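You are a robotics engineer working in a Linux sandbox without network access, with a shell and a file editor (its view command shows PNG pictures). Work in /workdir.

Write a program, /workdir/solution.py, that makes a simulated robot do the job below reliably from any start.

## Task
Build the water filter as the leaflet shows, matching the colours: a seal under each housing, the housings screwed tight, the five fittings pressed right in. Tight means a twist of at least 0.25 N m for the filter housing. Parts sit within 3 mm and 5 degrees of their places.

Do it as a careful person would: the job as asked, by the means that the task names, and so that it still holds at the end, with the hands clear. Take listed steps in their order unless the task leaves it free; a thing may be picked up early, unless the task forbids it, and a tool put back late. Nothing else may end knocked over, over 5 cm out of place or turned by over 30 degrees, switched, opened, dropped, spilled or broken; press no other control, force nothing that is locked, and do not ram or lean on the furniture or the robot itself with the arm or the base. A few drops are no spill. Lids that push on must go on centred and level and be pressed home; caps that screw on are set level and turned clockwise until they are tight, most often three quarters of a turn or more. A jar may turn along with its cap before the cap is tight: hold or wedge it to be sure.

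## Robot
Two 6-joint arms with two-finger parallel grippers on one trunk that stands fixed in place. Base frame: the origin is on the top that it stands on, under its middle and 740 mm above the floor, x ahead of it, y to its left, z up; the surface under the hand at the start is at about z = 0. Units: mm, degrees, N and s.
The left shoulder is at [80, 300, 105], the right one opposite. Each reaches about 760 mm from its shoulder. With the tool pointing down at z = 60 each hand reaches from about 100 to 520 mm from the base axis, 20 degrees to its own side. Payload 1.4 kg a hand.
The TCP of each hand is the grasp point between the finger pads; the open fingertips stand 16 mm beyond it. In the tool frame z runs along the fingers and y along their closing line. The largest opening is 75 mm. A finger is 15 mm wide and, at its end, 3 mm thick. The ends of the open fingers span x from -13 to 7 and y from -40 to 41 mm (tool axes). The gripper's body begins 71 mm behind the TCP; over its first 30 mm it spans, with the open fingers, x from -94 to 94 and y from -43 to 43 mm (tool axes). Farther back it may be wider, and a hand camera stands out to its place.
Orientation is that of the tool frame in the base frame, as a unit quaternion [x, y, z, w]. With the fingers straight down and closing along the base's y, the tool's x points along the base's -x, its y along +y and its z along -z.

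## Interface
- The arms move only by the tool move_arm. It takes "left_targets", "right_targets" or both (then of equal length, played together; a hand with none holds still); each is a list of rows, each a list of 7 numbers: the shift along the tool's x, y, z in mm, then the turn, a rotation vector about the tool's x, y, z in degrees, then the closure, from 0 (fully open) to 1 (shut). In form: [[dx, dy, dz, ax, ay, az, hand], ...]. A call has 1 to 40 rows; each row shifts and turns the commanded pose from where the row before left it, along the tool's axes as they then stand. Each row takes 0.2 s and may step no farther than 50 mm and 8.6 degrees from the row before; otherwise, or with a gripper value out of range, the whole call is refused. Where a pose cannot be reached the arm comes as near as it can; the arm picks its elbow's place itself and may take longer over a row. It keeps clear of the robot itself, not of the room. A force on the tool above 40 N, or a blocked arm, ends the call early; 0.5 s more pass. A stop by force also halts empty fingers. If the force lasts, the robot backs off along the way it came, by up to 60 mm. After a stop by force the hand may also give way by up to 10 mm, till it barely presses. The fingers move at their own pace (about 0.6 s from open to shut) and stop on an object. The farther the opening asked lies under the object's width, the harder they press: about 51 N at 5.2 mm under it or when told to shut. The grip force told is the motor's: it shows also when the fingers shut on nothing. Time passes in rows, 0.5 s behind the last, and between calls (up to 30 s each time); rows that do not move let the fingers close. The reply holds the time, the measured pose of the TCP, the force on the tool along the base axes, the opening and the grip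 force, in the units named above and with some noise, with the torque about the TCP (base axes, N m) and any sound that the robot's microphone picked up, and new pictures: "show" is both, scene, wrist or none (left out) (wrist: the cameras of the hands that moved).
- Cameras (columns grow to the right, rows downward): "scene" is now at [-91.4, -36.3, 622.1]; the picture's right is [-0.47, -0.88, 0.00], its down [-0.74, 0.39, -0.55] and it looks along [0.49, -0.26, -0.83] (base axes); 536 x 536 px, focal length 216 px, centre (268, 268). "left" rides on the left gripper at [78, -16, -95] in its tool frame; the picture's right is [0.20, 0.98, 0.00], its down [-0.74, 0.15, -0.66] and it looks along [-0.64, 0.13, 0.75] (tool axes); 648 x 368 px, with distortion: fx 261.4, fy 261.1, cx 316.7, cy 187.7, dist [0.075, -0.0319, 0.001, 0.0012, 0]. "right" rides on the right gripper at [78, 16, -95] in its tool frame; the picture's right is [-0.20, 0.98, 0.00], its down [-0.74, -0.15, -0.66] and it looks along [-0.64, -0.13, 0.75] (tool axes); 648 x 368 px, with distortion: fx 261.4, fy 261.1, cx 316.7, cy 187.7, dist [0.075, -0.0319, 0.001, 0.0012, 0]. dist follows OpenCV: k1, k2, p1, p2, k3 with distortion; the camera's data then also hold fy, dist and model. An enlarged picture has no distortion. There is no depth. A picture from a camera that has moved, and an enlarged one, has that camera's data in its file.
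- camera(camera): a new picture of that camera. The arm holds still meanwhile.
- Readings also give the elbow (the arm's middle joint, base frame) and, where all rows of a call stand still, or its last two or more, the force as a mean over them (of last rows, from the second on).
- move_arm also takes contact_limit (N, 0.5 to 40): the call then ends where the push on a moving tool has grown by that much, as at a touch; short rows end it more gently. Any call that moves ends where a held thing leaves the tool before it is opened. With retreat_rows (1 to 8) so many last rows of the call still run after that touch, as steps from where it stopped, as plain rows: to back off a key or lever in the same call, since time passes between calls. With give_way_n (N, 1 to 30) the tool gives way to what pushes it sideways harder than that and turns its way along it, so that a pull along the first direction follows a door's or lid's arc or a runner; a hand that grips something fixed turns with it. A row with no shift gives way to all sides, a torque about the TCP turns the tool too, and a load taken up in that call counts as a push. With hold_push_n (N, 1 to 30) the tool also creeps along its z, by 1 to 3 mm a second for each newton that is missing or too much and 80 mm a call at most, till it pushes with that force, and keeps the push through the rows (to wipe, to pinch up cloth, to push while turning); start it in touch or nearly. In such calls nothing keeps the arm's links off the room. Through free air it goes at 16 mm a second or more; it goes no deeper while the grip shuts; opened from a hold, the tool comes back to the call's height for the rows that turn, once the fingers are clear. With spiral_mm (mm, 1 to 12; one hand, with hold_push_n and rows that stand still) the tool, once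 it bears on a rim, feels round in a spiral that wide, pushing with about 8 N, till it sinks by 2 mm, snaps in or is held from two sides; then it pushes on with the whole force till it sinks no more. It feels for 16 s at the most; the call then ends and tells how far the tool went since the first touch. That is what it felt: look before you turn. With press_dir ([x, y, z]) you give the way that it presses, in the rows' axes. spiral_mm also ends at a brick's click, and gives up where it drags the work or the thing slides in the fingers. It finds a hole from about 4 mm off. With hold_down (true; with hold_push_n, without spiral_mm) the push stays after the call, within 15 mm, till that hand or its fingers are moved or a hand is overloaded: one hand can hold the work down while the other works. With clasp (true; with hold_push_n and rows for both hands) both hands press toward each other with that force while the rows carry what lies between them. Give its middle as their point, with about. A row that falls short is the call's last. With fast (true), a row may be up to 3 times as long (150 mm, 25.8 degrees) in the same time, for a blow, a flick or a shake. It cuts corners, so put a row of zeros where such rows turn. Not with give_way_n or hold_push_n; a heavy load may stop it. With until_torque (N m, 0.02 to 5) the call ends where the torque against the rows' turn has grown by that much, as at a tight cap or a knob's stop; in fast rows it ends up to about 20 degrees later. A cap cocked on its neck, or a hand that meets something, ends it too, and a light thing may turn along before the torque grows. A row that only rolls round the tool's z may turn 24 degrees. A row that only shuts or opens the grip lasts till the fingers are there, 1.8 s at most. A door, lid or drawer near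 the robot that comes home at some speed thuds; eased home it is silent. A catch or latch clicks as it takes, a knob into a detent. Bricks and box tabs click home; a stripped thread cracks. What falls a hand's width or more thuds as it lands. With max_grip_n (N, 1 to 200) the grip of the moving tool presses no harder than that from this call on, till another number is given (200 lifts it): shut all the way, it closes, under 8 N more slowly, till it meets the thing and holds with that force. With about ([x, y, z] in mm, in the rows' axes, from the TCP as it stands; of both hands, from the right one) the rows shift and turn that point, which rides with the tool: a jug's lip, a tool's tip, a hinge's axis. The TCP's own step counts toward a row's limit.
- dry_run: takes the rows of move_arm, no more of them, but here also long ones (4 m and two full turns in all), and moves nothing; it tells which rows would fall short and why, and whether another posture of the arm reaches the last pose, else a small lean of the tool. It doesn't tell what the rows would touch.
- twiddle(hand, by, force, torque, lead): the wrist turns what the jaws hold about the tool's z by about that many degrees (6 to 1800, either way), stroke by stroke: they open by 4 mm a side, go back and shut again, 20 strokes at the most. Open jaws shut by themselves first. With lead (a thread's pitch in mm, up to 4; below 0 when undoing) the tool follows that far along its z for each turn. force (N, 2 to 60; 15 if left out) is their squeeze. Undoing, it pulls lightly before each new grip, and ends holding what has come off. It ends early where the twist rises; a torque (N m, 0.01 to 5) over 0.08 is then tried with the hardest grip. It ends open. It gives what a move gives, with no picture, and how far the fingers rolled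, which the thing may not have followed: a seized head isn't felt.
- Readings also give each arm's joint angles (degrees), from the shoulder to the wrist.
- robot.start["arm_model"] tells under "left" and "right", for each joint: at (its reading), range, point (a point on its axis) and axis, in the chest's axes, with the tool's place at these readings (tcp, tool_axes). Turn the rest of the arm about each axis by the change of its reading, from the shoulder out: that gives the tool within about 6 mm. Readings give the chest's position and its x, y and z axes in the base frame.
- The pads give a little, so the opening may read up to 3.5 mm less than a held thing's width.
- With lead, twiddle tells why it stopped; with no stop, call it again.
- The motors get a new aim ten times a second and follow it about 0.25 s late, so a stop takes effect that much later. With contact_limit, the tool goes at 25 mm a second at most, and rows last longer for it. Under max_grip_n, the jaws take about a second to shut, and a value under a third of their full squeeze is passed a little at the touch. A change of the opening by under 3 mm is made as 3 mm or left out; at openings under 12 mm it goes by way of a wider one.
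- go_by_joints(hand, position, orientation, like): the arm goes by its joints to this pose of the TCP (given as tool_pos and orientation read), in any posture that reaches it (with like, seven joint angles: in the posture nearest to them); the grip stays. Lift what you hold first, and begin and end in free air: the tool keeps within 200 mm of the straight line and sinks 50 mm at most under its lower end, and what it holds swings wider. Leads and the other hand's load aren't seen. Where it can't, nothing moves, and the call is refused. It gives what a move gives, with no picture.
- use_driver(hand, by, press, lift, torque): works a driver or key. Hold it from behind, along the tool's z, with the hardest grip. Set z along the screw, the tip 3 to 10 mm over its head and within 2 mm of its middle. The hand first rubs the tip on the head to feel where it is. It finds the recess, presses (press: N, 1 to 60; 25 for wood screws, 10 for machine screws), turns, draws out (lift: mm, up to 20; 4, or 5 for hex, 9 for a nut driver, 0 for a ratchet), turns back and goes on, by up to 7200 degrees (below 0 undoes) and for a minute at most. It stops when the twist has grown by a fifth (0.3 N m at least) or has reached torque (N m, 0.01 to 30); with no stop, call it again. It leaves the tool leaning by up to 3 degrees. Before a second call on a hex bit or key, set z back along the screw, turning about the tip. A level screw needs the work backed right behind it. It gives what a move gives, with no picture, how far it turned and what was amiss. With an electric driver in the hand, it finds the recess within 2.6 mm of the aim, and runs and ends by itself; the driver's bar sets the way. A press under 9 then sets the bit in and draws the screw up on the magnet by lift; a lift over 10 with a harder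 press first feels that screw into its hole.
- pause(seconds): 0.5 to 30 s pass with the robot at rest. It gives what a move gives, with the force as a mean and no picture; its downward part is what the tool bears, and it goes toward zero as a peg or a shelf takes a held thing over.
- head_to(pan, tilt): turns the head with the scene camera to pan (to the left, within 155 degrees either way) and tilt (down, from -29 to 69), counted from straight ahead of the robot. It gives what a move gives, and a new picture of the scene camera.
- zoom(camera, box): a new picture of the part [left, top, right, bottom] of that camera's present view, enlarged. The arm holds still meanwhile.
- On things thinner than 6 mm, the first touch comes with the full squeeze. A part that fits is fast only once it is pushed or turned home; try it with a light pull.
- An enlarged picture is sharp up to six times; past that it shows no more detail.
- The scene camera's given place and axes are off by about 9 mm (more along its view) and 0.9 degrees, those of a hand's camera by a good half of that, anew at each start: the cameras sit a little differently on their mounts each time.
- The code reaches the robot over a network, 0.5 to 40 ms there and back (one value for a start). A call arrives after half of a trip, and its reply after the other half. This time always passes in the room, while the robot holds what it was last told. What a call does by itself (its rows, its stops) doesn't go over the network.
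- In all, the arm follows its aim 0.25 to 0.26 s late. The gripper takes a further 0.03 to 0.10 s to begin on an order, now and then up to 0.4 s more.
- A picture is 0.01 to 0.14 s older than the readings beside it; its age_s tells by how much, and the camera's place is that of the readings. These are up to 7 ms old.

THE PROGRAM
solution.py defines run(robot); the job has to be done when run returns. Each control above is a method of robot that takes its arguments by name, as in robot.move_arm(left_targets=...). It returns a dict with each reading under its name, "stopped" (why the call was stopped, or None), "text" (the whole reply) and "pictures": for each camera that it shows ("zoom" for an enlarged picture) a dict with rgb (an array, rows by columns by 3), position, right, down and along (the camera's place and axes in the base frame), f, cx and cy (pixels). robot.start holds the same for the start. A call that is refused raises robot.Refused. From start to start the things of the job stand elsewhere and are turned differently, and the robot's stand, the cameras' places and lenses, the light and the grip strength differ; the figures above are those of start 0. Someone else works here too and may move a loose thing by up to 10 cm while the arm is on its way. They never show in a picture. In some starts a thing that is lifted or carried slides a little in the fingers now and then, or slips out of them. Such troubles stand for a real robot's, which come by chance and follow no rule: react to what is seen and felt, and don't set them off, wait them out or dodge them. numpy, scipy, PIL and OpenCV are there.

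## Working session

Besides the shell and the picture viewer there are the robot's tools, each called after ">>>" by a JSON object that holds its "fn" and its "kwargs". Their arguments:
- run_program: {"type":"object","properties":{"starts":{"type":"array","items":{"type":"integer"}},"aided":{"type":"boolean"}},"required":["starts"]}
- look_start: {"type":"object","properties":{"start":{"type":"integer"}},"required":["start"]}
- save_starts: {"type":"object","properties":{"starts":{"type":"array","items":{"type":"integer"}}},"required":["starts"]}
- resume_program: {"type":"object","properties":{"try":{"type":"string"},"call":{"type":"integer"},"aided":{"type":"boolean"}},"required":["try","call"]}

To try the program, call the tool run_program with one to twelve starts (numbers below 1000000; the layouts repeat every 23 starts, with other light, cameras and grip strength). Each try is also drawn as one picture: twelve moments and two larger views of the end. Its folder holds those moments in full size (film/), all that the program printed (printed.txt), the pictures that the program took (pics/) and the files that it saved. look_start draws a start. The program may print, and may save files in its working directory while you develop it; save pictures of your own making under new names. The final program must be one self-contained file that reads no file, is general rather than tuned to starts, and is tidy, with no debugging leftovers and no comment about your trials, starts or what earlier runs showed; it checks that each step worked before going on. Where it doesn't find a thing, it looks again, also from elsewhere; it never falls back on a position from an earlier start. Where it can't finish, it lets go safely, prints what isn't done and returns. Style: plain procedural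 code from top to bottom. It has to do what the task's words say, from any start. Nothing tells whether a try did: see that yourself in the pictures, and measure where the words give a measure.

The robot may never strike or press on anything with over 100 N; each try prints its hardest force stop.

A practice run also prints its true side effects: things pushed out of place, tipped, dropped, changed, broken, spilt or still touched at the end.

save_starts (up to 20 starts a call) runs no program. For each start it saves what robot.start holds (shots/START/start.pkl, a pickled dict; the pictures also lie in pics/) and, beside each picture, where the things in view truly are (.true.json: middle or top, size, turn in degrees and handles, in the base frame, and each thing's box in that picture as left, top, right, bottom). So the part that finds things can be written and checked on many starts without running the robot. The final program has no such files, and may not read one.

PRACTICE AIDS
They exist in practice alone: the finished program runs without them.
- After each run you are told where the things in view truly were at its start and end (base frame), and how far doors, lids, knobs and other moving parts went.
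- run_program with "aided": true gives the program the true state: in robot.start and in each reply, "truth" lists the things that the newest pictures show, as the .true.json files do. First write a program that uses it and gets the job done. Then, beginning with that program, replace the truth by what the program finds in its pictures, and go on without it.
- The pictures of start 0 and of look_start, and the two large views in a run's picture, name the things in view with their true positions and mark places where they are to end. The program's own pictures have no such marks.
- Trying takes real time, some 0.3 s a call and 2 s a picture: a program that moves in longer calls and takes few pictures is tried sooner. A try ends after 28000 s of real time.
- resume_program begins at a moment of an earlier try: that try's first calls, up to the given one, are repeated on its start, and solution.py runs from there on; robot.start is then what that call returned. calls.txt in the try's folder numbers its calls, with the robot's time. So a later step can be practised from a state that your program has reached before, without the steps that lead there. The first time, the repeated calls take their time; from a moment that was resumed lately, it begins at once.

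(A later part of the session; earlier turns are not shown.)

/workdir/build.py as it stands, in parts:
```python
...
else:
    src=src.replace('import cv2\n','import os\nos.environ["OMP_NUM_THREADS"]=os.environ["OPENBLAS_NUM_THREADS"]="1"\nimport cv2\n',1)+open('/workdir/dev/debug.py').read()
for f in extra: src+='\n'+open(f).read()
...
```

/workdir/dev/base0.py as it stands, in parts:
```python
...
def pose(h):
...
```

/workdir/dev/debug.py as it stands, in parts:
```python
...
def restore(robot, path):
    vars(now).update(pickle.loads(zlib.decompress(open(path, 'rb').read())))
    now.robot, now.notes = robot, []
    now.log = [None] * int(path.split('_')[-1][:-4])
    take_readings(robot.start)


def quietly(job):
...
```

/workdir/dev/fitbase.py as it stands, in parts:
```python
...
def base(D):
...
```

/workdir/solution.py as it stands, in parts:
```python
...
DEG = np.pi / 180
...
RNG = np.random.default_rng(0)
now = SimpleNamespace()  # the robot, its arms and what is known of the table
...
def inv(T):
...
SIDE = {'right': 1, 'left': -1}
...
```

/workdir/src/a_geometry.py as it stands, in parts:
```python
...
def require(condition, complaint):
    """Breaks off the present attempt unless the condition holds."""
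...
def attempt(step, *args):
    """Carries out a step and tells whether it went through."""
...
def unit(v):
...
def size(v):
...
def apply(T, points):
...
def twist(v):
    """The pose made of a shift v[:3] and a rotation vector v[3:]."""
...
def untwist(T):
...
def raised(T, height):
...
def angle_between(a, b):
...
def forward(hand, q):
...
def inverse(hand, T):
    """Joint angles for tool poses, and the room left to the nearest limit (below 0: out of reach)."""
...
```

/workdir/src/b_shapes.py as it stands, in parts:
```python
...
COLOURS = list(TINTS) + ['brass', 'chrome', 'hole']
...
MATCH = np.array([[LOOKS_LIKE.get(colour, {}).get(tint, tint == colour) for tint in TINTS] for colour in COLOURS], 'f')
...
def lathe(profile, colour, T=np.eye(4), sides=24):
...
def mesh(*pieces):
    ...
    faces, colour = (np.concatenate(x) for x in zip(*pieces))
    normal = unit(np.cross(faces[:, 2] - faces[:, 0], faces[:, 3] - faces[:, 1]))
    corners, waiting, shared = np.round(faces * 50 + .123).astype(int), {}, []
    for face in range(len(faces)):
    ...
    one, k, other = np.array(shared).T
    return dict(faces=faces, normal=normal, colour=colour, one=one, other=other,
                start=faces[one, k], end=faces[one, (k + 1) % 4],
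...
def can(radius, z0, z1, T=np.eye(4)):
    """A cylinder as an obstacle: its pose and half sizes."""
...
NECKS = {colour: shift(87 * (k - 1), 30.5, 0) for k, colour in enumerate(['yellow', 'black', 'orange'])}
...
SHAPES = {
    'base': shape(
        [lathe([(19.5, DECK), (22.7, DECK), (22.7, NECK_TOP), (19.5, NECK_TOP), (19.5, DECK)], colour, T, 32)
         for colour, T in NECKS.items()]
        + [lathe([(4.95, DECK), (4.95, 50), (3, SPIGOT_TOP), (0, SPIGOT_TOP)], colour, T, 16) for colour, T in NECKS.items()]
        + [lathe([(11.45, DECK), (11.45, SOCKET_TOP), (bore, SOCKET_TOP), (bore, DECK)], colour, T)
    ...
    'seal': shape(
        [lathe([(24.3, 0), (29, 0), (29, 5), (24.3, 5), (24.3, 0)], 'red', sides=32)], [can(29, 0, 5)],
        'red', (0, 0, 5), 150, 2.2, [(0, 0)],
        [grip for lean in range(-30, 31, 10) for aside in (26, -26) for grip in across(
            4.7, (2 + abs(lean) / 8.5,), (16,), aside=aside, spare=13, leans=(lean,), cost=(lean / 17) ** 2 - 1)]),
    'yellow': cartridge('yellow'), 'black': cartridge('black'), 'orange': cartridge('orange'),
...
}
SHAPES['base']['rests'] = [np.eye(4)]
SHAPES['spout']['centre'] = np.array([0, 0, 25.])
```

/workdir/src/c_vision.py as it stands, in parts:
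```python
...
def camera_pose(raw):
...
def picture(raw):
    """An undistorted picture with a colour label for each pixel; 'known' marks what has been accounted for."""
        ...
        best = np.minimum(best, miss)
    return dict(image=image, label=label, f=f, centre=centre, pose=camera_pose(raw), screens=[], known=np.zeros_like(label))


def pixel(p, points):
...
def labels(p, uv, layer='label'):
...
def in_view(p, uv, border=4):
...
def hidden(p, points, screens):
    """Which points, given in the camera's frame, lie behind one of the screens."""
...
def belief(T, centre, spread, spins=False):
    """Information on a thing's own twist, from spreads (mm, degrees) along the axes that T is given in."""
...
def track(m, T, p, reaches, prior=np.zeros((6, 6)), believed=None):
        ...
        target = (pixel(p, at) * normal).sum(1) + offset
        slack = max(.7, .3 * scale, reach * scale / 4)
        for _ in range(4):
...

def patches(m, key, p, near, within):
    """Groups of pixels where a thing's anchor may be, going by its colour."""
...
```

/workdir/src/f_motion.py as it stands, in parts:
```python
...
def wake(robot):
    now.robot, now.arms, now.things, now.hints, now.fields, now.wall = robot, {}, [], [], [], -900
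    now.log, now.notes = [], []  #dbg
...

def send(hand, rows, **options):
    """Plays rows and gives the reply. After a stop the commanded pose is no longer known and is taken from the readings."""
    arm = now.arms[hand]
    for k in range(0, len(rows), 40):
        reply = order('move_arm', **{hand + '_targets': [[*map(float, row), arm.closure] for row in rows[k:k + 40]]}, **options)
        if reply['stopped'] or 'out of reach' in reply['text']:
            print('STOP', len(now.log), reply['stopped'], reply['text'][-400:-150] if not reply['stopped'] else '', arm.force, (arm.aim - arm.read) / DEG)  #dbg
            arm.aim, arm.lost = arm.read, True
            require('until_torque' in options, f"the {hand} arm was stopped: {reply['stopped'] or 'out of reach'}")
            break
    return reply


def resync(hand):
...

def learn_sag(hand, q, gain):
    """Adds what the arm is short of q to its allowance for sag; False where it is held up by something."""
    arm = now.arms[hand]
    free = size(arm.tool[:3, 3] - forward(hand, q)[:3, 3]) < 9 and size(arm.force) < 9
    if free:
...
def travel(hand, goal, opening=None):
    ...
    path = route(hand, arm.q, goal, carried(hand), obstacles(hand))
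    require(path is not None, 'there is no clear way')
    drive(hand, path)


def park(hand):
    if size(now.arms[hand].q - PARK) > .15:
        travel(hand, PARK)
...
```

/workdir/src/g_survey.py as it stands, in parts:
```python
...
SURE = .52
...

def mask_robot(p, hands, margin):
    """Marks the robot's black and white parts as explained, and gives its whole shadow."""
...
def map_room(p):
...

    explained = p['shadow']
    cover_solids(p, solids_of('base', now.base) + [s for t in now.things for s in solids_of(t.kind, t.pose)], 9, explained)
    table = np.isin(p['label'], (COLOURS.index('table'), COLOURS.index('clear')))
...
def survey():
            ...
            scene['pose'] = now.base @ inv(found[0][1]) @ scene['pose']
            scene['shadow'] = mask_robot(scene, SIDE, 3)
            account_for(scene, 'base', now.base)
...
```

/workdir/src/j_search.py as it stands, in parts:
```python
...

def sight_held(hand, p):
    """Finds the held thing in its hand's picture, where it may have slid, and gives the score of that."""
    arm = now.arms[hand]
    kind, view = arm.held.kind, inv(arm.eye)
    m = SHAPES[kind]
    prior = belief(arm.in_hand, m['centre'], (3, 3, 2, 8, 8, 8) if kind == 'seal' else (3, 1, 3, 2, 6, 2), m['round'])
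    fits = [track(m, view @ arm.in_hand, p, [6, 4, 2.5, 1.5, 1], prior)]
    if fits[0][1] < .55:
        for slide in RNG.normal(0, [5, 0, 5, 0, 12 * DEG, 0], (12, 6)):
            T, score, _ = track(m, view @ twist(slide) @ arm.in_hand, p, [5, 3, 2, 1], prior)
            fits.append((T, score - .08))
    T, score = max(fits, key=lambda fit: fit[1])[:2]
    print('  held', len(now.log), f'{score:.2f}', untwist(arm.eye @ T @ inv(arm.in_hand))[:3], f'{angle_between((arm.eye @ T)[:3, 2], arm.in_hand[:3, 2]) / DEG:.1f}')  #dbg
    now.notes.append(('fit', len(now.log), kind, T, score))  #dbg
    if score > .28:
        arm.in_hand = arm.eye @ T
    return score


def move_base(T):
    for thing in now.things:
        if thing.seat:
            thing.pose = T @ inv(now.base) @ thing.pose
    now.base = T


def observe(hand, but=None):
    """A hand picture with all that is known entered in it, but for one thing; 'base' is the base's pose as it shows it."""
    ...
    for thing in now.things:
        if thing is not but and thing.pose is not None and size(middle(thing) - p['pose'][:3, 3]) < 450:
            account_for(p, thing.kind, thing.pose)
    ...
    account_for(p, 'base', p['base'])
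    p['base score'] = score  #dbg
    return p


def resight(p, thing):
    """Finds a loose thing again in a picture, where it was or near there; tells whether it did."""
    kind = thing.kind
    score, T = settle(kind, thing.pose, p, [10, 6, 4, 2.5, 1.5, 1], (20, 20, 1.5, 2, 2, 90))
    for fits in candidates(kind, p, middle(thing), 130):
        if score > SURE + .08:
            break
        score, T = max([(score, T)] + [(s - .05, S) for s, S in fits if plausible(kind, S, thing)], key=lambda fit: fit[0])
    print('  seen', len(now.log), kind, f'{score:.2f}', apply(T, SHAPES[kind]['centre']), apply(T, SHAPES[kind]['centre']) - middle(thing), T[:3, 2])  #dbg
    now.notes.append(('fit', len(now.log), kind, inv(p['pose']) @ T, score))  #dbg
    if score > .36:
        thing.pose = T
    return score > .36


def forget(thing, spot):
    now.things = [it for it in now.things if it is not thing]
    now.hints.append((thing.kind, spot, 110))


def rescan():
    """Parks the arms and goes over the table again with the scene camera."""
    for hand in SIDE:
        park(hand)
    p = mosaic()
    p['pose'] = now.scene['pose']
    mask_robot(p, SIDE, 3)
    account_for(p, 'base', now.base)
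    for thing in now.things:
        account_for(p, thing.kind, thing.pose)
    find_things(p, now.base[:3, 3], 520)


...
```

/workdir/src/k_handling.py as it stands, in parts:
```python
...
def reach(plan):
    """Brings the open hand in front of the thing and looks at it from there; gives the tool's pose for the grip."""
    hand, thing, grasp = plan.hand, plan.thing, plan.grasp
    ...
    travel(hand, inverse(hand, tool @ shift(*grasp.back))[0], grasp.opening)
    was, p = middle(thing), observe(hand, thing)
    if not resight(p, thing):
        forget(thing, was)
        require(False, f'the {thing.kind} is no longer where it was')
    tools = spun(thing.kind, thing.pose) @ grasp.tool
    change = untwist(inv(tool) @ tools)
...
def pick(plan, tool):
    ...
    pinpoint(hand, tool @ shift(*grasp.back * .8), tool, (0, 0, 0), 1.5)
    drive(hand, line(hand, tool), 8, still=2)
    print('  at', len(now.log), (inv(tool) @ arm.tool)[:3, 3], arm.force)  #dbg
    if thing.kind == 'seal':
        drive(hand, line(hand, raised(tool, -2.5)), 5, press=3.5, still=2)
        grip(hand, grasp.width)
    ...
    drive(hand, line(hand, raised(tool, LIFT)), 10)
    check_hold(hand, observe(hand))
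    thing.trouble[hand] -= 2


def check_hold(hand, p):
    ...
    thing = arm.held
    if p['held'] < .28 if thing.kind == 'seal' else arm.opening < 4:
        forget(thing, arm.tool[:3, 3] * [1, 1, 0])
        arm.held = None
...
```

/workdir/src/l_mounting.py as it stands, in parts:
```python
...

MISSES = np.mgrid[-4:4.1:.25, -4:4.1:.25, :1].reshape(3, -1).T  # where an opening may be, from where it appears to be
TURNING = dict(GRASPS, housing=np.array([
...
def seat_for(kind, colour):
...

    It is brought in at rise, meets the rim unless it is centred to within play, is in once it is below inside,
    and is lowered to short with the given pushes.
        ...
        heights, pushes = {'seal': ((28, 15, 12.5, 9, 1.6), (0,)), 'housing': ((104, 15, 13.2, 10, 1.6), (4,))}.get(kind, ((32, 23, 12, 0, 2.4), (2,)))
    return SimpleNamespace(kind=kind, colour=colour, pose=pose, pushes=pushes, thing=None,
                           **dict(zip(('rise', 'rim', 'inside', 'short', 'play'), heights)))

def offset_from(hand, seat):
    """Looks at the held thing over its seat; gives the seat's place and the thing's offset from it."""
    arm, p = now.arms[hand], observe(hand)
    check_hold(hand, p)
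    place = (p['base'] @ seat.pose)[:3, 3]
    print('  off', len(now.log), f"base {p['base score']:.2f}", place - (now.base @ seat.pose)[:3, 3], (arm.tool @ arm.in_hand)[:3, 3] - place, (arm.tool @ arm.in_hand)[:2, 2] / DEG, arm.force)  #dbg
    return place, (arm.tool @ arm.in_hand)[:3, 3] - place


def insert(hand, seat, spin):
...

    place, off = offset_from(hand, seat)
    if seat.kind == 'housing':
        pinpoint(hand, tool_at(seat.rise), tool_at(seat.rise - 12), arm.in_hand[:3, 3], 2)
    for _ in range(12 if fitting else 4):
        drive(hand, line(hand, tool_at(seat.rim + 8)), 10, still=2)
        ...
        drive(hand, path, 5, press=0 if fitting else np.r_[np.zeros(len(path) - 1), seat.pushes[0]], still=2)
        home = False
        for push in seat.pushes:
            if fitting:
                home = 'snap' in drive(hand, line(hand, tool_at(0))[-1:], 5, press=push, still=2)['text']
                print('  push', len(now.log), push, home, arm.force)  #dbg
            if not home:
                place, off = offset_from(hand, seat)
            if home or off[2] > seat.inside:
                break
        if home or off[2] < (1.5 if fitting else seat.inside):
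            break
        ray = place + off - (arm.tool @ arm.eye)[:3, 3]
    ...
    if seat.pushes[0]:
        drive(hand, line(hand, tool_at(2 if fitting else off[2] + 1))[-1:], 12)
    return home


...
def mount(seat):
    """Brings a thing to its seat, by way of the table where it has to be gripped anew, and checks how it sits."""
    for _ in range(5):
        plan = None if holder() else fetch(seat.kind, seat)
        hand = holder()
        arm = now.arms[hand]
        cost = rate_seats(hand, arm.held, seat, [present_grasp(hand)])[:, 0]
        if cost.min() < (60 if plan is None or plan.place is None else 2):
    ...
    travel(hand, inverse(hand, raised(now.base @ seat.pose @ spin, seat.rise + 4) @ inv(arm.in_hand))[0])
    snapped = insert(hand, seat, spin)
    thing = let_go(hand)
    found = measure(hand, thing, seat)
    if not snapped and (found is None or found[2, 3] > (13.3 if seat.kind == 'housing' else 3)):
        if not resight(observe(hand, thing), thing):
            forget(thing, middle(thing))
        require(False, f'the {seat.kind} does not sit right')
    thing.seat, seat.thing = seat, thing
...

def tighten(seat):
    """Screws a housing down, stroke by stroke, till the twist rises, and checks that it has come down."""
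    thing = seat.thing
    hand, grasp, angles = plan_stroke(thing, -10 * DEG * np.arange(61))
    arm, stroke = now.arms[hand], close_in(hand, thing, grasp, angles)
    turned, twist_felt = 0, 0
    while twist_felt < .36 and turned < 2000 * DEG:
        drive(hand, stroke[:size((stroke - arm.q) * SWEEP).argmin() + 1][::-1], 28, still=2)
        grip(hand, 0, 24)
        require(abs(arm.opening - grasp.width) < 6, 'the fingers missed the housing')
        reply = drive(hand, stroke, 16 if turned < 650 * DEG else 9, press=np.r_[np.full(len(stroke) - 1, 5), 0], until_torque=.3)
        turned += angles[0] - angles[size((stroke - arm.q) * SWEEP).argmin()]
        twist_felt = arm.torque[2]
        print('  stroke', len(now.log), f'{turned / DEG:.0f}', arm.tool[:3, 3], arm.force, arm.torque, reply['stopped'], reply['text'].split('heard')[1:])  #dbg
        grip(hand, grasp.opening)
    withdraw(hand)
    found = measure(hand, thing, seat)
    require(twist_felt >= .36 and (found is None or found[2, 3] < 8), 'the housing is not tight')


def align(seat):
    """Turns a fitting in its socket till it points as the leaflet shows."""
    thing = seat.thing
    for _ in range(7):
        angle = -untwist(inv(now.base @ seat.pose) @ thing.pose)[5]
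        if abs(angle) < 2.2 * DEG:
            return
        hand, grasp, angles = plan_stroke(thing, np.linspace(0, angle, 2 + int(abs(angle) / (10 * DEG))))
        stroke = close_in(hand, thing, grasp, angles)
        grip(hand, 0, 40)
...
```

View /tmp/a.png

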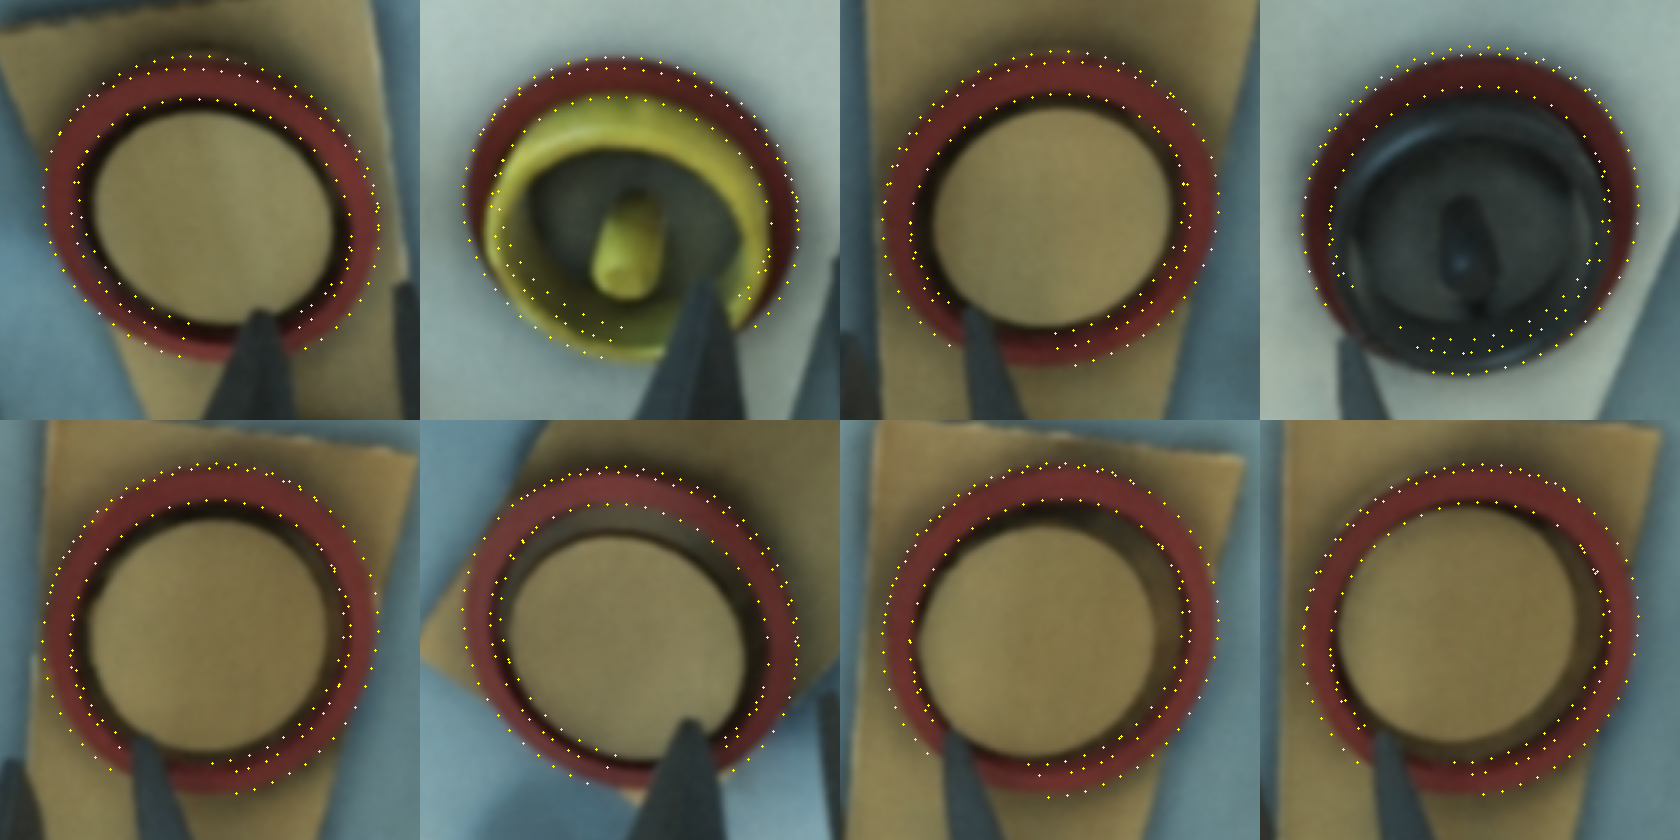

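```bash
cd /workdir && python - <<'E'
import re
def sub(f,a,b,n=1):
    s=open('src/'+f).read();assert s.count(a)>=1,(f,a);open('src/'+f,'w').write(s.replace(a,b) if n==0 else s.replace(a,b,n))
open('/workdir/dev/ed.py','w').write('''def sub(f,a,b,n=1):
    s=open('/workdir/src/'+f).read();assert s.count(a)==1 or (n==0 and a in s),(f,s.count(a),a);open('/workdir/src/'+f,'w').write(s.replace(a,b))
def redef(f,name,text):
    import re
    s=open('/workdir/src/'+f).read();m=re.search(r'^def '+name+r'\\(.*?(?=^\\n\\n\\S|\\Z)',s,re.S|re.M);assert m,name
    open('/workdir/src/'+f,'w').write(s[:m.start()]+text.strip('\\n')+'\\n'+s[m.end():])
''')
exec(open('/workdir/dev/ed.py').read())
# shapes
sub('b_shapes.py',"[lathe([(24.3, 0), (29, 0), (29, 5), (24.3, 5), (24.3, 0)], 'red', sides=32)], [can(29, 0, 5)],",
 "[lathe([(26.3 + 2.5 * np.sin(a), 2.5 - 2.6 * np.cos(a)) for a in np.arange(.5, 9) * np.pi / 4], 'red', sides=32)], [can(29, 0, 5)],")
sub('b_shapes.py',"cost=(lean / 17) ** 2 - 1)","cost=abs(lean) / 2.5 - 1)")
sub('b_shapes.py',"""    normal = unit(np.cross(faces[:, 2] - faces[:, 0], faces[:, 3] - faces[:, 1]))
    corners,""","""    area = np.cross(faces[:, 2] - faces[:, 0], faces[:, 3] - faces[:, 1]) / 2
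    normal = unit(area)
    corners,""")
sub('b_shapes.py',"return dict(faces=faces, normal=normal, colour=colour,","return dict(faces=faces, normal=normal, area=size(area), colour=colour, rough=.3,")
sub('b_shapes.py',"SHAPES['base']['rests'] = [np.eye(4)]\n","SHAPES['base']['rests'] = [np.eye(4)]\nSHAPES['housing']['rough'] = .5\n")
# vision
sub('c_vision.py',"slack = max(.7, .3 * scale, reach * scale / 4)","slack = max(.7, m['rough'] * scale, reach * scale / 4)")
sub('c_vision.py',"pose=camera_pose(raw), screens=[], known=np.zeros_like(label))","pose=camera_pose(raw),\n                screens=[], known=np.zeros_like(label), shadow=np.zeros_like(label))")
sub('c_vision.py',"def patches(m, key, p, near, within):",'''def agreement(p, kind, T):
    """How much of a thing at the pose T the picture would show, and which share of that has the thing's colour."""
    m, S = SHAPES[kind], inv(p['pose']) @ T
    points = apply(S, m['faces'].mean(1))
    uv = pixel(p, points)[None]
    facing = m['area'] * np.maximum(-(unit(points) * (m['normal'] @ S[:3, :3].T)).sum(1), 0)
    shown = facing * (in_view(p, uv) & (labels(p, uv, 'shadow') == 0))[0] * (points[:, 2] > 30) * ~hidden(p, points, p['screens'])
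    return shown.sum() / facing.sum(), MATCH[m['colour'], labels(p, uv)[0]] @ shown / max(shown.sum(), 1)


def patches(m, key, p, near, within):''')
# motion
redef('f_motion.py','send','''
def send(hand, rows, **options):
    """Plays rows and gives the reply. After a stop the commanded poses are no longer known and are taken from the readings."""
    closure = now.arms[hand].closure
    for k in range(0, len(rows), 40):
        reply = order('move_arm', **{hand + '_targets': [[*map(float, row), closure] for row in rows[k:k + 40]]}, **options)
        if reply['stopped'] or 'out of reach' in reply['text']:
            print('STOP', len(now.log), reply['text'][-400:-150] if not reply['stopped'] else '', now.arms[hand].force, (now.arms[hand].aim - now.arms[hand].read) / DEG)  #dbg
            for arm in now.arms.values():
                arm.aim, arm.lost = arm.read, True
            require(False, f"the {hand} arm was {(reply['stopped'] or 'out of reach').split(';')[0]}")
    return reply
''')
sub('f_motion.py',"""    require(path is not None, 'there is no clear way')
    drive(hand, path)
""","""    require(path is not None, 'there is no clear way')
    drive(hand, path)
    arm.lost = short_of(hand, forward(hand, goal)) > 14
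    print('  travel', len(now.log), f'{short_of(hand, forward(hand, goal)):.1f}', arm.force) if short_of(hand, forward(hand, goal)) > 7 else 0  #dbg
    require(not arm.lost, f'the {hand} hand did not get to its place')
""")
sub('f_motion.py','''def learn_sag(hand, q, gain):''','''def short_of(hand, goal):
    return size(now.arms[hand].tool[:3, 3] - goal[:3, 3])


def learn_sag(hand, q, gain):''')
sub('f_motion.py',"free = size(arm.tool[:3, 3] - forward(hand, q)[:3, 3]) < 9 and","free = short_of(hand, forward(hand, q)) < 9 and")
sub('f_motion.py',"now.robot, now.arms, now.things, now.hints, now.fields, now.wall = robot, {}, [], [], [], -900","vars(now).update(robot=robot, arms={}, things=[], hints=[], fields=[], wall=-900, stale=False)")
# survey
redef('g_survey.py','mask_robot','''
def mask_robot(p):
    """Marks where the robot is in a scene picture, and its black and white parts as explained."""
    for hand, arm in now.arms.items():
        centres, radii = body_balls(hand, arm.q, hand_balls(hand, 75))
        cover(p, centres, radii + 3, p['shadow'])
    cover_solids(p, FIXTURES, 3, p['shadow'])
    p['known'] |= p['shadow'] * np.isin(p['label'], (COLOURS.index('black'), COLOURS.index('white')))
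''')
sub('g_survey.py',"scene['shadow'] = mask_robot(scene, SIDE, 3)","mask_robot(scene)")
sub('g_survey.py',"explained = p['shadow']\n","explained = p['shadow'].copy()\n")
# search
redef('j_search.py','sight_held','''
def sight_held(hand, p):
    """Finds the held thing in its hand's picture, where it may have slid, and tells whether it is still there."""
    arm = now.arms[hand]
    kind, view = arm.held.kind, inv(arm.eye)
    m = SHAPES[kind]
    prior = belief(arm.in_hand, m['centre'], (3, 3, 2, 8, 8, 8) if kind == 'seal' else (3, 1, 3, 2, 6, 2), m['round'])
    fits = [track(m, view @ arm.in_hand, p, [6, 4, 2.5, 1.5, 1], prior)]
    if fits[0][1] < .55:
        for slide in RNG.normal(0, [5, 0, 5, 0, 12 * DEG, 0], (12, 6)):
            T, score, _ = track(m, view @ twist(slide) @ arm.in_hand, p, [5, 3, 2, 1], prior)
            fits.append((T, score - .08))
    T, score = max(fits, key=lambda fit: fit[1])[:2]
    print('  held', len(now.log), f'{score:.2f}', untwist(arm.eye @ T @ inv(arm.in_hand))[:3], f'{angle_between((arm.eye @ T)[:3, 2], arm.in_hand[:3, 2]) / DEG:.1f}')  #dbg
    now.notes.append(('fit', len(now.log), kind, T, score))  #dbg
    if kind == 'seal':
        fingertips = apply(inv(arm.eye @ T), (0, 0, 14))
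        there = score > .4 and np.hypot(size(fingertips[:2]) - 26.3, fingertips[2] - 3) < 5.5
    else:
        there = arm.opening > 4
    if there and score > .28:
        arm.in_hand = arm.eye @ T
    return there
''')
sub('j_search.py',"""    p['base score'] = score  #dbg
    return p
""","""    p['base score'] = score  #dbg
    review(p, but)
    return p
""")
sub('j_search.py',"def observe(hand, but=None):",'''def forget(thing, spot):
    now.things = [it for it in now.things if it is not thing]
    now.hints.append((thing.kind, spot, 110))
    now.stale = True


def review(p, but=None):
    """Notices tall loose things that are no longer where they were."""
    for thing in things_of('housing', *NECKS):
        if thing is not but and not thing.seat and thing.pose is not None and size(middle(thing) - p['pose'][:3, 3]) < 3 * p['f']+300:
            shown, share = agreement(p, thing.kind, thing.pose)
            print('  review', len(now.log), thing.kind, middle(thing), f'{shown:.2f} {share:.2f}') if shown > .6 and share < .45 else 0  #dbg
            if shown > .6 and share < .2:
                forget(thing, middle(thing))


def observe(hand, but=None):''')
sub('j_search.py'," and size(middle(thing) - p['pose'][:3, 3]) < 3 * p['f']+300:",":")
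sub('j_search.py',"if thing is not but and thing.pose is not None and size(middle(thing) - p['pose'][:3, 3]) < 450:","if thing is not but and thing.pose is not None:")
sub('j_search.py','''def forget(thing, spot):
    now.things = [it for it in now.things if it is not thing]
    now.hints.append((thing.kind, spot, 110))


def rescan''','def rescan')
redef('j_search.py','resight','''
def resight(p, thing):
    """Finds a loose thing again in a picture, where it was or near there; tells whether it did."""
    def merit(score, T):
        return score + .3 * (agreement(p, kind, T)[1] - .5) * (kind != 'spout')

    kind = thing.kind
    score, T = settle(kind, thing.pose, p, [10, 6, 4, 2.5, 1.5, 1], (20, 20, 1.5, 2, 2, 90))
    score = merit(score, T)
    for fits in candidates(kind, p, middle(thing), 130):
        for other, S in fits:
            apart = size(apply(S, SHAPES[kind]['centre']) - middle(thing))
            if other > .25 and (apart < 40 or score < .4) and merit(other, S) - .05 > score and plausible(kind, S, thing):
                score, T = merit(other, S) - .05, S
        if score > SURE + .1:
            break
    print('  seen', len(now.log), kind, f'{score:.2f} {agreement(p, kind, T)[1]:.2f}', apply(T, SHAPES[kind]['centre']), apply(T, SHAPES[kind]['centre']) - middle(thing), T[:3, 2])  #dbg
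    now.notes.append(('fit', len(now.log), kind, inv(p['pose']) @ T, score))  #dbg
    if score > .4:
        thing.pose = T
    else:
        forget(thing, middle(thing))
    return score > .4
''')
redef('j_search.py','rescan','''
def overview(p):
    """Enters the robot and all that is known into a scene picture."""
    p['pose'] = now.scene['pose']
    mask_robot(p)
    account_for(p, 'base', now.base)
    for thing in now.things:
        account_for(p, thing.kind, thing.pose)
    return p


def rescan():
    """Parks the arms and goes over the table again with the scene camera."""
    for hand in SIDE:
        park(hand)
    find_things(overview(mosaic()), now.base[:3, 3], 520)
    now.stale = False
''')
# handling
sub('k_handling.py',"""    was, p = middle(thing), observe(hand, thing)
    if not resight(p, thing):
        forget(thing, was)
        require(False, f'the {thing.kind} is no longer where it was')
""","""    if not resight(observe(hand, thing), thing) or now.stale:
        return None
""")
sub('k_handling.py',"gives the tool's pose for the grip.","gives the tool's pose for the grip, if that still suits.")
sub('k_handling.py',"""    drive(hand, line(hand, tool), 8, still=2)
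    print('  at'""","""    drive(hand, line(hand, tool), 8, still=2)
    if short_of(hand, tool) > 2.8 and learn_sag(hand, inverse(hand, tool)[0], .6):
        drive(hand, line(hand, tool), 8, still=2)
    print('  at'""")
sub('k_handling.py',"""    if thing.kind == 'seal':
        drive(hand, line(hand, raised(tool, -2.5))""","""    if short_of(hand, tool) > 7:
        print(f'Something is in the way to the {thing.kind}')
    elif thing.kind == 'seal':
        drive(hand, line(hand, raised(tool, -2.5))""")
sub('k_handling.py',"    if p['held'] < .28 if thing.kind == 'seal' else arm.opening < 4:\n","    if not p['held']:\n")
sub('k_handling.py',"""    check_hold(hand, observe(hand))
    thing.trouble[hand] -= 2
""","""    p = observe(hand)
    if not p['held']:
        arm.held, thing.pose = None, arm.source
        resight(observe(hand, thing), thing)
        require(False, f'the {thing.kind} did not come along')
    thing.trouble[hand] -= 2
""")
sub('k_handling.py',"""    if not resight(observe(hand, thing), thing):
        forget(thing, place[:3, 3])
""","""    resight(observe(hand, thing), thing)
""")
sub('k_handling.py',"""    for _ in range(5):
        for views in (0, 12):
            if not [thing for thing in things_of(kind) if not thing.seat]:
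                search(views) if views else rescan()
        loose =""","""    for _ in range(6):
        review(overview(picture(order('camera', camera='scene')['pictures']['scene'])))
        if now.stale:
            rescan()
            search(3)
        if all(thing.seat for thing in things_of(kind)):
            search(12)
        loose =""")
# mounting
redef('l_mounting.py','offset_from','''
def offset_from(hand, seat):
    """Looks at the held thing over its seat; gives the seat's place and the thing's offset from it."""
    arm, p = now.arms[hand], observe(hand)
    require(p['held'], f'the {seat.kind} has slipped out')
    place = (p['base'] @ seat.pose)[:3, 3]
    print('  off', len(now.log), f"base {p['base score']:.2f}", place - (now.base @ seat.pose)[:3, 3], (arm.tool @ arm.in_hand)[:3, 3] - place, (arm.tool @ arm.in_hand)[:2, 2] / DEG, arm.force)  #dbg
    return place, (arm.tool @ arm.in_hand)[:3, 3] - place
''')
sub('l_mounting.py',"pushes=pushes, thing=None,","pushes=pushes, thing=None, snapped=False, turned=0,")
sub('l_mounting.py',"""    place, off = offset_from(hand, seat)
    if seat.kind == 'housing':
        pinpoint(hand, tool_at(seat.rise), tool_at(seat.rise - 12), arm.in_hand[:3, 3], 2)
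""","""    planned = arm.in_hand
    place, off = offset_from(hand, seat)
    require(size(apply(arm.in_hand @ inv(planned), [(0, 0, 0), (0, 0, -60)]) - [(0, 0, 0), (0, 0, -60)]).max() < 9,
            f'the {seat.kind} has slid in the fingers')
    if seat.kind == 'housing':
        pinpoint(hand, tool_at(seat.rise), tool_at(seat.rise - 12), arm.in_hand[:3, 3], 2)
        drive(hand, line(hand, tool_at(78)), 8, still=2)
        require(short_of(hand, tool_at(78)) < 10, 'the housing has caught on the cartridge')
""")
sub('l_mounting.py',"""        home = False
        for push in seat.pushes:
            if fitting:
                home = 'snap' in drive(hand, line(hand, tool_at(0))[-1:], 5, press=push, still=2)['text']
                print('  push', len(now.log), push, home, arm.force)  #dbg
            if not home:
                place, off = offset_from(hand, seat)
            if home or off[2] > seat.inside:
                break
        if home or off[2] < (1.5 if fitting else seat.inside):
""","""        for push in seat.pushes:
            if fitting:
                seat.snapped = 'snap' in drive(hand, line(hand, tool_at(0))[-1:], 5, press=push, still=2)['text']
                print('  push', len(now.log), push, seat.snapped, arm.force)  #dbg
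            if not seat.snapped:
                place, off = offset_from(hand, seat)
            if seat.snapped or off[2] > seat.inside:
                break
        if seat.snapped or off[2] < (1.5 if fitting else seat.inside):
""")
sub('l_mounting.py',"[-1:], 12)\n    return home\n","[-1:], 12)\n")
sub('l_mounting.py',"""    snapped = insert(hand, seat, spin)
    thing = let_go(hand)
    found = measure(hand, thing, seat)
    if not snapped and (found is None or found[2, 3] > (13.3 if seat.kind == 'housing' else 3)):
        if not resight(observe(hand, thing), thing):
            forget(thing, middle(thing))
""","""    if not attempt(insert, hand, seat, spin) and not seat.snapped and observe(hand)['held']:
        drive(hand, line(hand, raised(arm.tool, max(5, seat.rise + seat.pose[2, 3] - (arm.tool @ arm.in_hand)[2, 3]))), 10)
        require(False, f'the {seat.kind} has to be brought in anew')
    thing = let_go(hand)
    found = measure(hand, thing, seat)
    if not seat.snapped and (found is None or found[2, 3] > (13.3 if seat.kind == 'housing' else 3)):
        resight(observe(hand, thing), thing)
""")
redef('l_mounting.py','tighten','''
def tighten(seat):
    """Screws a housing down, stroke by stroke, till the twist rises, and checks that it has come down."""
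    thing = seat.thing
    hand, grasp, angles = plan_stroke(thing, -10 * DEG * np.arange(61))
    arm, stroke = now.arms[hand], close_in(hand, thing, grasp, angles)
    felt, squeeze, limit, at = [.06] * 3, 26, seat.turned + 200, 0
    while felt[-1] < np.median(felt) + TIGHT and seat.turned < limit:
        if at == 0:
            grip(hand, 0, squeeze)
            require(abs(arm.opening - grasp.width) < 6, 'the fingers missed the housing')
        some = stroke[at + 1:at + (4 if seat.turned < 75 else 2)]
        drive(hand, some, 15, press=squeeze / 6, max_grip_n=squeeze)
        at, seat.turned = at + len(some), seat.turned + len(some)
        felt.append(arm.torque[2])
        print('  turn', len(now.log), seat.turned, (inv(forward(hand, some[-1])) @ arm.tool)[:3, 3], arm.force, (arm.torque * 100).round(), arm.opening)  #dbg
        if felt[-1] > np.median(felt) + TIGHT / 2:
            squeeze = min(squeeze + 10, 56)
        if at == len(stroke) - 1 and felt[-1] < np.median(felt) + TIGHT:
            drive(hand, some[-1:], 15, still=0)
            grip(hand, grasp.opening)
            drive(hand, stroke[::-1], 28, still=2)
            at = 0
    drive(hand, stroke[at:at + 1], 15, still=0)
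    grip(hand, grasp.opening)
    withdraw(hand)
    found = measure(hand, thing, seat)
    require(seat.turned < limit and (found is None or found[2, 3] < 8), 'the housing is not tight')
''')
sub('l_mounting.py',"MISSES = np.mgrid","TIGHT = .34  # N m of twist beyond that of free turning\nMISSES = np.mgrid")
sub('l_mounting.py',"    It is brought in at rise,","    turned counts a housing's steps of ten degrees.\n    It is brought in at rise,")
s=open('dev/debug.py').read()
s=s.replace("    now.robot, now.notes = robot, []\n","""    now.robot, now.notes = robot, []
    vars(now).setdefault('stale', False)
    for seat in now.seats:
        vars(seat).update(vars(seat_for(seat.kind, seat.colour)), **{k: v for k, v in vars(seat).items() if k in ('thing', 'snapped', 'turned')})
""")
open('dev/debug.py','w').write(s)
E
python build.py && cat /tmp/t3.py | head -40
```

```text
1969 lines
exec(open('dev/M.py').read())
cv2.setNumThreads(1)
S=pickle.load(open('/tmp/surv.pkl','rb'));W=[];IM=[]
for d,raw,tr in S[int(sys.argv[1])::2]:
    t0=time.time();p=picture(raw);o=d[-12:]+' '
    now.arms={h:SimpleNamespace(q=PARK) for h in SIDE};now.things=[];now.hints=[];now.wall=-900;now.fields=[]
    sc,T=detect('base',p,np.array([280,-200]),400,loose=3)[0]
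    now.base=B=levelled(T);p['pose']=B@inv(T)@p['pose'];p["shadow"]=mask_robot(p,SIDE,3)
    tb=[t for t in tr if t['name']=='filter base'][0];D=shift(*tb['centre'][:2],0)@turn(2,tb['yaw']*DEG)@inv(B)
    account_for(p,'base',B);find_things(p,B[:3,3],520);db=[h[:2] for h in now.hints];map_room(p)
    for t in now.things:
        e=[size(apply(D,middle(t))-u['centre']) for u in tr if KIND.get(u['name'])==t.kind]
        if e and t.kind!='spout' and min(e)>(9 if t.kind=='elbow' else 4.5): o+=f' {t.kind}/{min(e):.0f}'
    o+=' MISSING '+str([k for k,n in WANTED.items() if sum(t.kind==k for t in now.things)<n])+f' wall {apply(D,[400,now.wall,0])[1]:.0f} D {untwist(D)[[0,1]]} {time.time()-t0:.1f}s'
    print(o,[(k,c[:2].round()) for k,c in db if sum(t.kind==k for t in now.things)<WANTED[k]],flush=True)
    top=labels(dict(a=show(p)[...,0]),pixel(p,apply(inv(p['pose']),CELLS)),'a');im=np.dstack([top]*3)
    for k,col in enumerate([(255,0,255),(0,255,0),(0,255,255),(0,0,255)]): im[now.fields[k][2]==0]=im[now.fields[k][2]==0]//2+np.array(col,np.uint8)//2
    im[:,abs(CELLS[0,:,1]-now.wall)<2.1]=(255,255,0)
    for t in now.things: cv2.circle(im,tuple(((middle(t)[:2]-CELLS[0,0,:2])/CELL)[::-1].astype(int).tolist()),3,(255,128,0),-1)
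    cv2.imwrite(f'/tmp/m_{d[-12:].split("start")[1]}.png',im[::-1,::-1][:,50:-30])
    IM+=[crop(p,SHAPES['spout'],inv(p['pose'])@t.pose,240) for t in things_of('spout')]
    W.append((d,dict(vars(now)),tr,D))
pickle.dump(W,open(f'/tmp/world{sys.argv[1]}.pkl','wb'))
pickle.dump(IM,open(f'/tmp/im{sys.argv[1]}.pkl','wb'))
```

```bash
cd /workdir && sed -i 's/p\["shadow"\]=mask_robot(p,SIDE,3)/mask_robot(p)/' /tmp/t3.py && cp /tmp/t3.py /tmp/t10.py /tmp/l.py /tmp/surv.pkl dev/ && (python /tmp/t3.py 0 | grep -v '^  ' | cut -c1-170 & python /tmp/t3.py 1 | grep -v '^  '| cut -c1-170; wait); python build.py
```

```text
/008_start13  MISSING ['orange'] wall -448 D [ 4.51 -1.  ] 14.9s [('orange', array([367.,  79.]))]
s/008_start4  MISSING ['spout'] wall -446 D [ 3.64 10.37] 14.2s [('spout', array([ 160., -384.])), ('spout', array([ 160., -384.]))]
/009_start10  MISSING [] wall -641 D [-1.62 -0.79] 13.7s []
/009_start14  bung/5 MISSING [] wall -444 D [7.56 3.1 ] 13.8s []
/009_start19  MISSING ['gauge'] wall -449 D [-8.08 -6.18] 17.6s [('gauge', array([ 186., -169.]))]
/009_start22  knob/8 MISSING [] wall -444 D [-5.99  9.53] 17.3s []
s/009_start8  MISSING ['gauge'] wall -444 D [ 5.38 -8.86] 21.2s []
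s/008_start0  MISSING [] wall -645 D [ 1.68 -2.47] 13.8s []
s/008_start2  MISSING ['gauge'] wall -644 D [12.07 -3.06] 23.9s [('gauge', array([ 297., -306.]))]
s/009_start1  knob/11 MISSING ['gauge'] wall -446 D [ 7.7  -2.22] 23.7s [('gauge', array([ 304., -112.])), ('gauge', array([240., 238.]))]
/009_start12  MISSING ['elbow'] wall -495 D [ 5.77 -6.04] 14.4s [('elbow', array([ 430., -432.])), ('elbow', array([ 429., -432.]))]
/009_start17  MISSING ['orange', 'housing', 'gauge'] wall -645 D [-3.06 -8.62] 18.6s [('orange', array([489., -18.])), ('housing', array([408., -19.])), ('housing', array
/009_start20  MISSING ['elbow', 'gauge'] wall -548 D [-3.27 16.23] 20.7s [('elbow', array([ 354., -545.])), ('gauge', array([ 10., -46.])), ('gauge', array([ 315., -223.]
s/009_start3  MISSING ['knob', 'bung'] wall -494 D [ 1.03 -0.6 ] 10.4s [('knob', array([ 402., -302.])), ('knob', array([ 403., -303.])), ('knob', array([ 387., -300.])),
1969 lines
```

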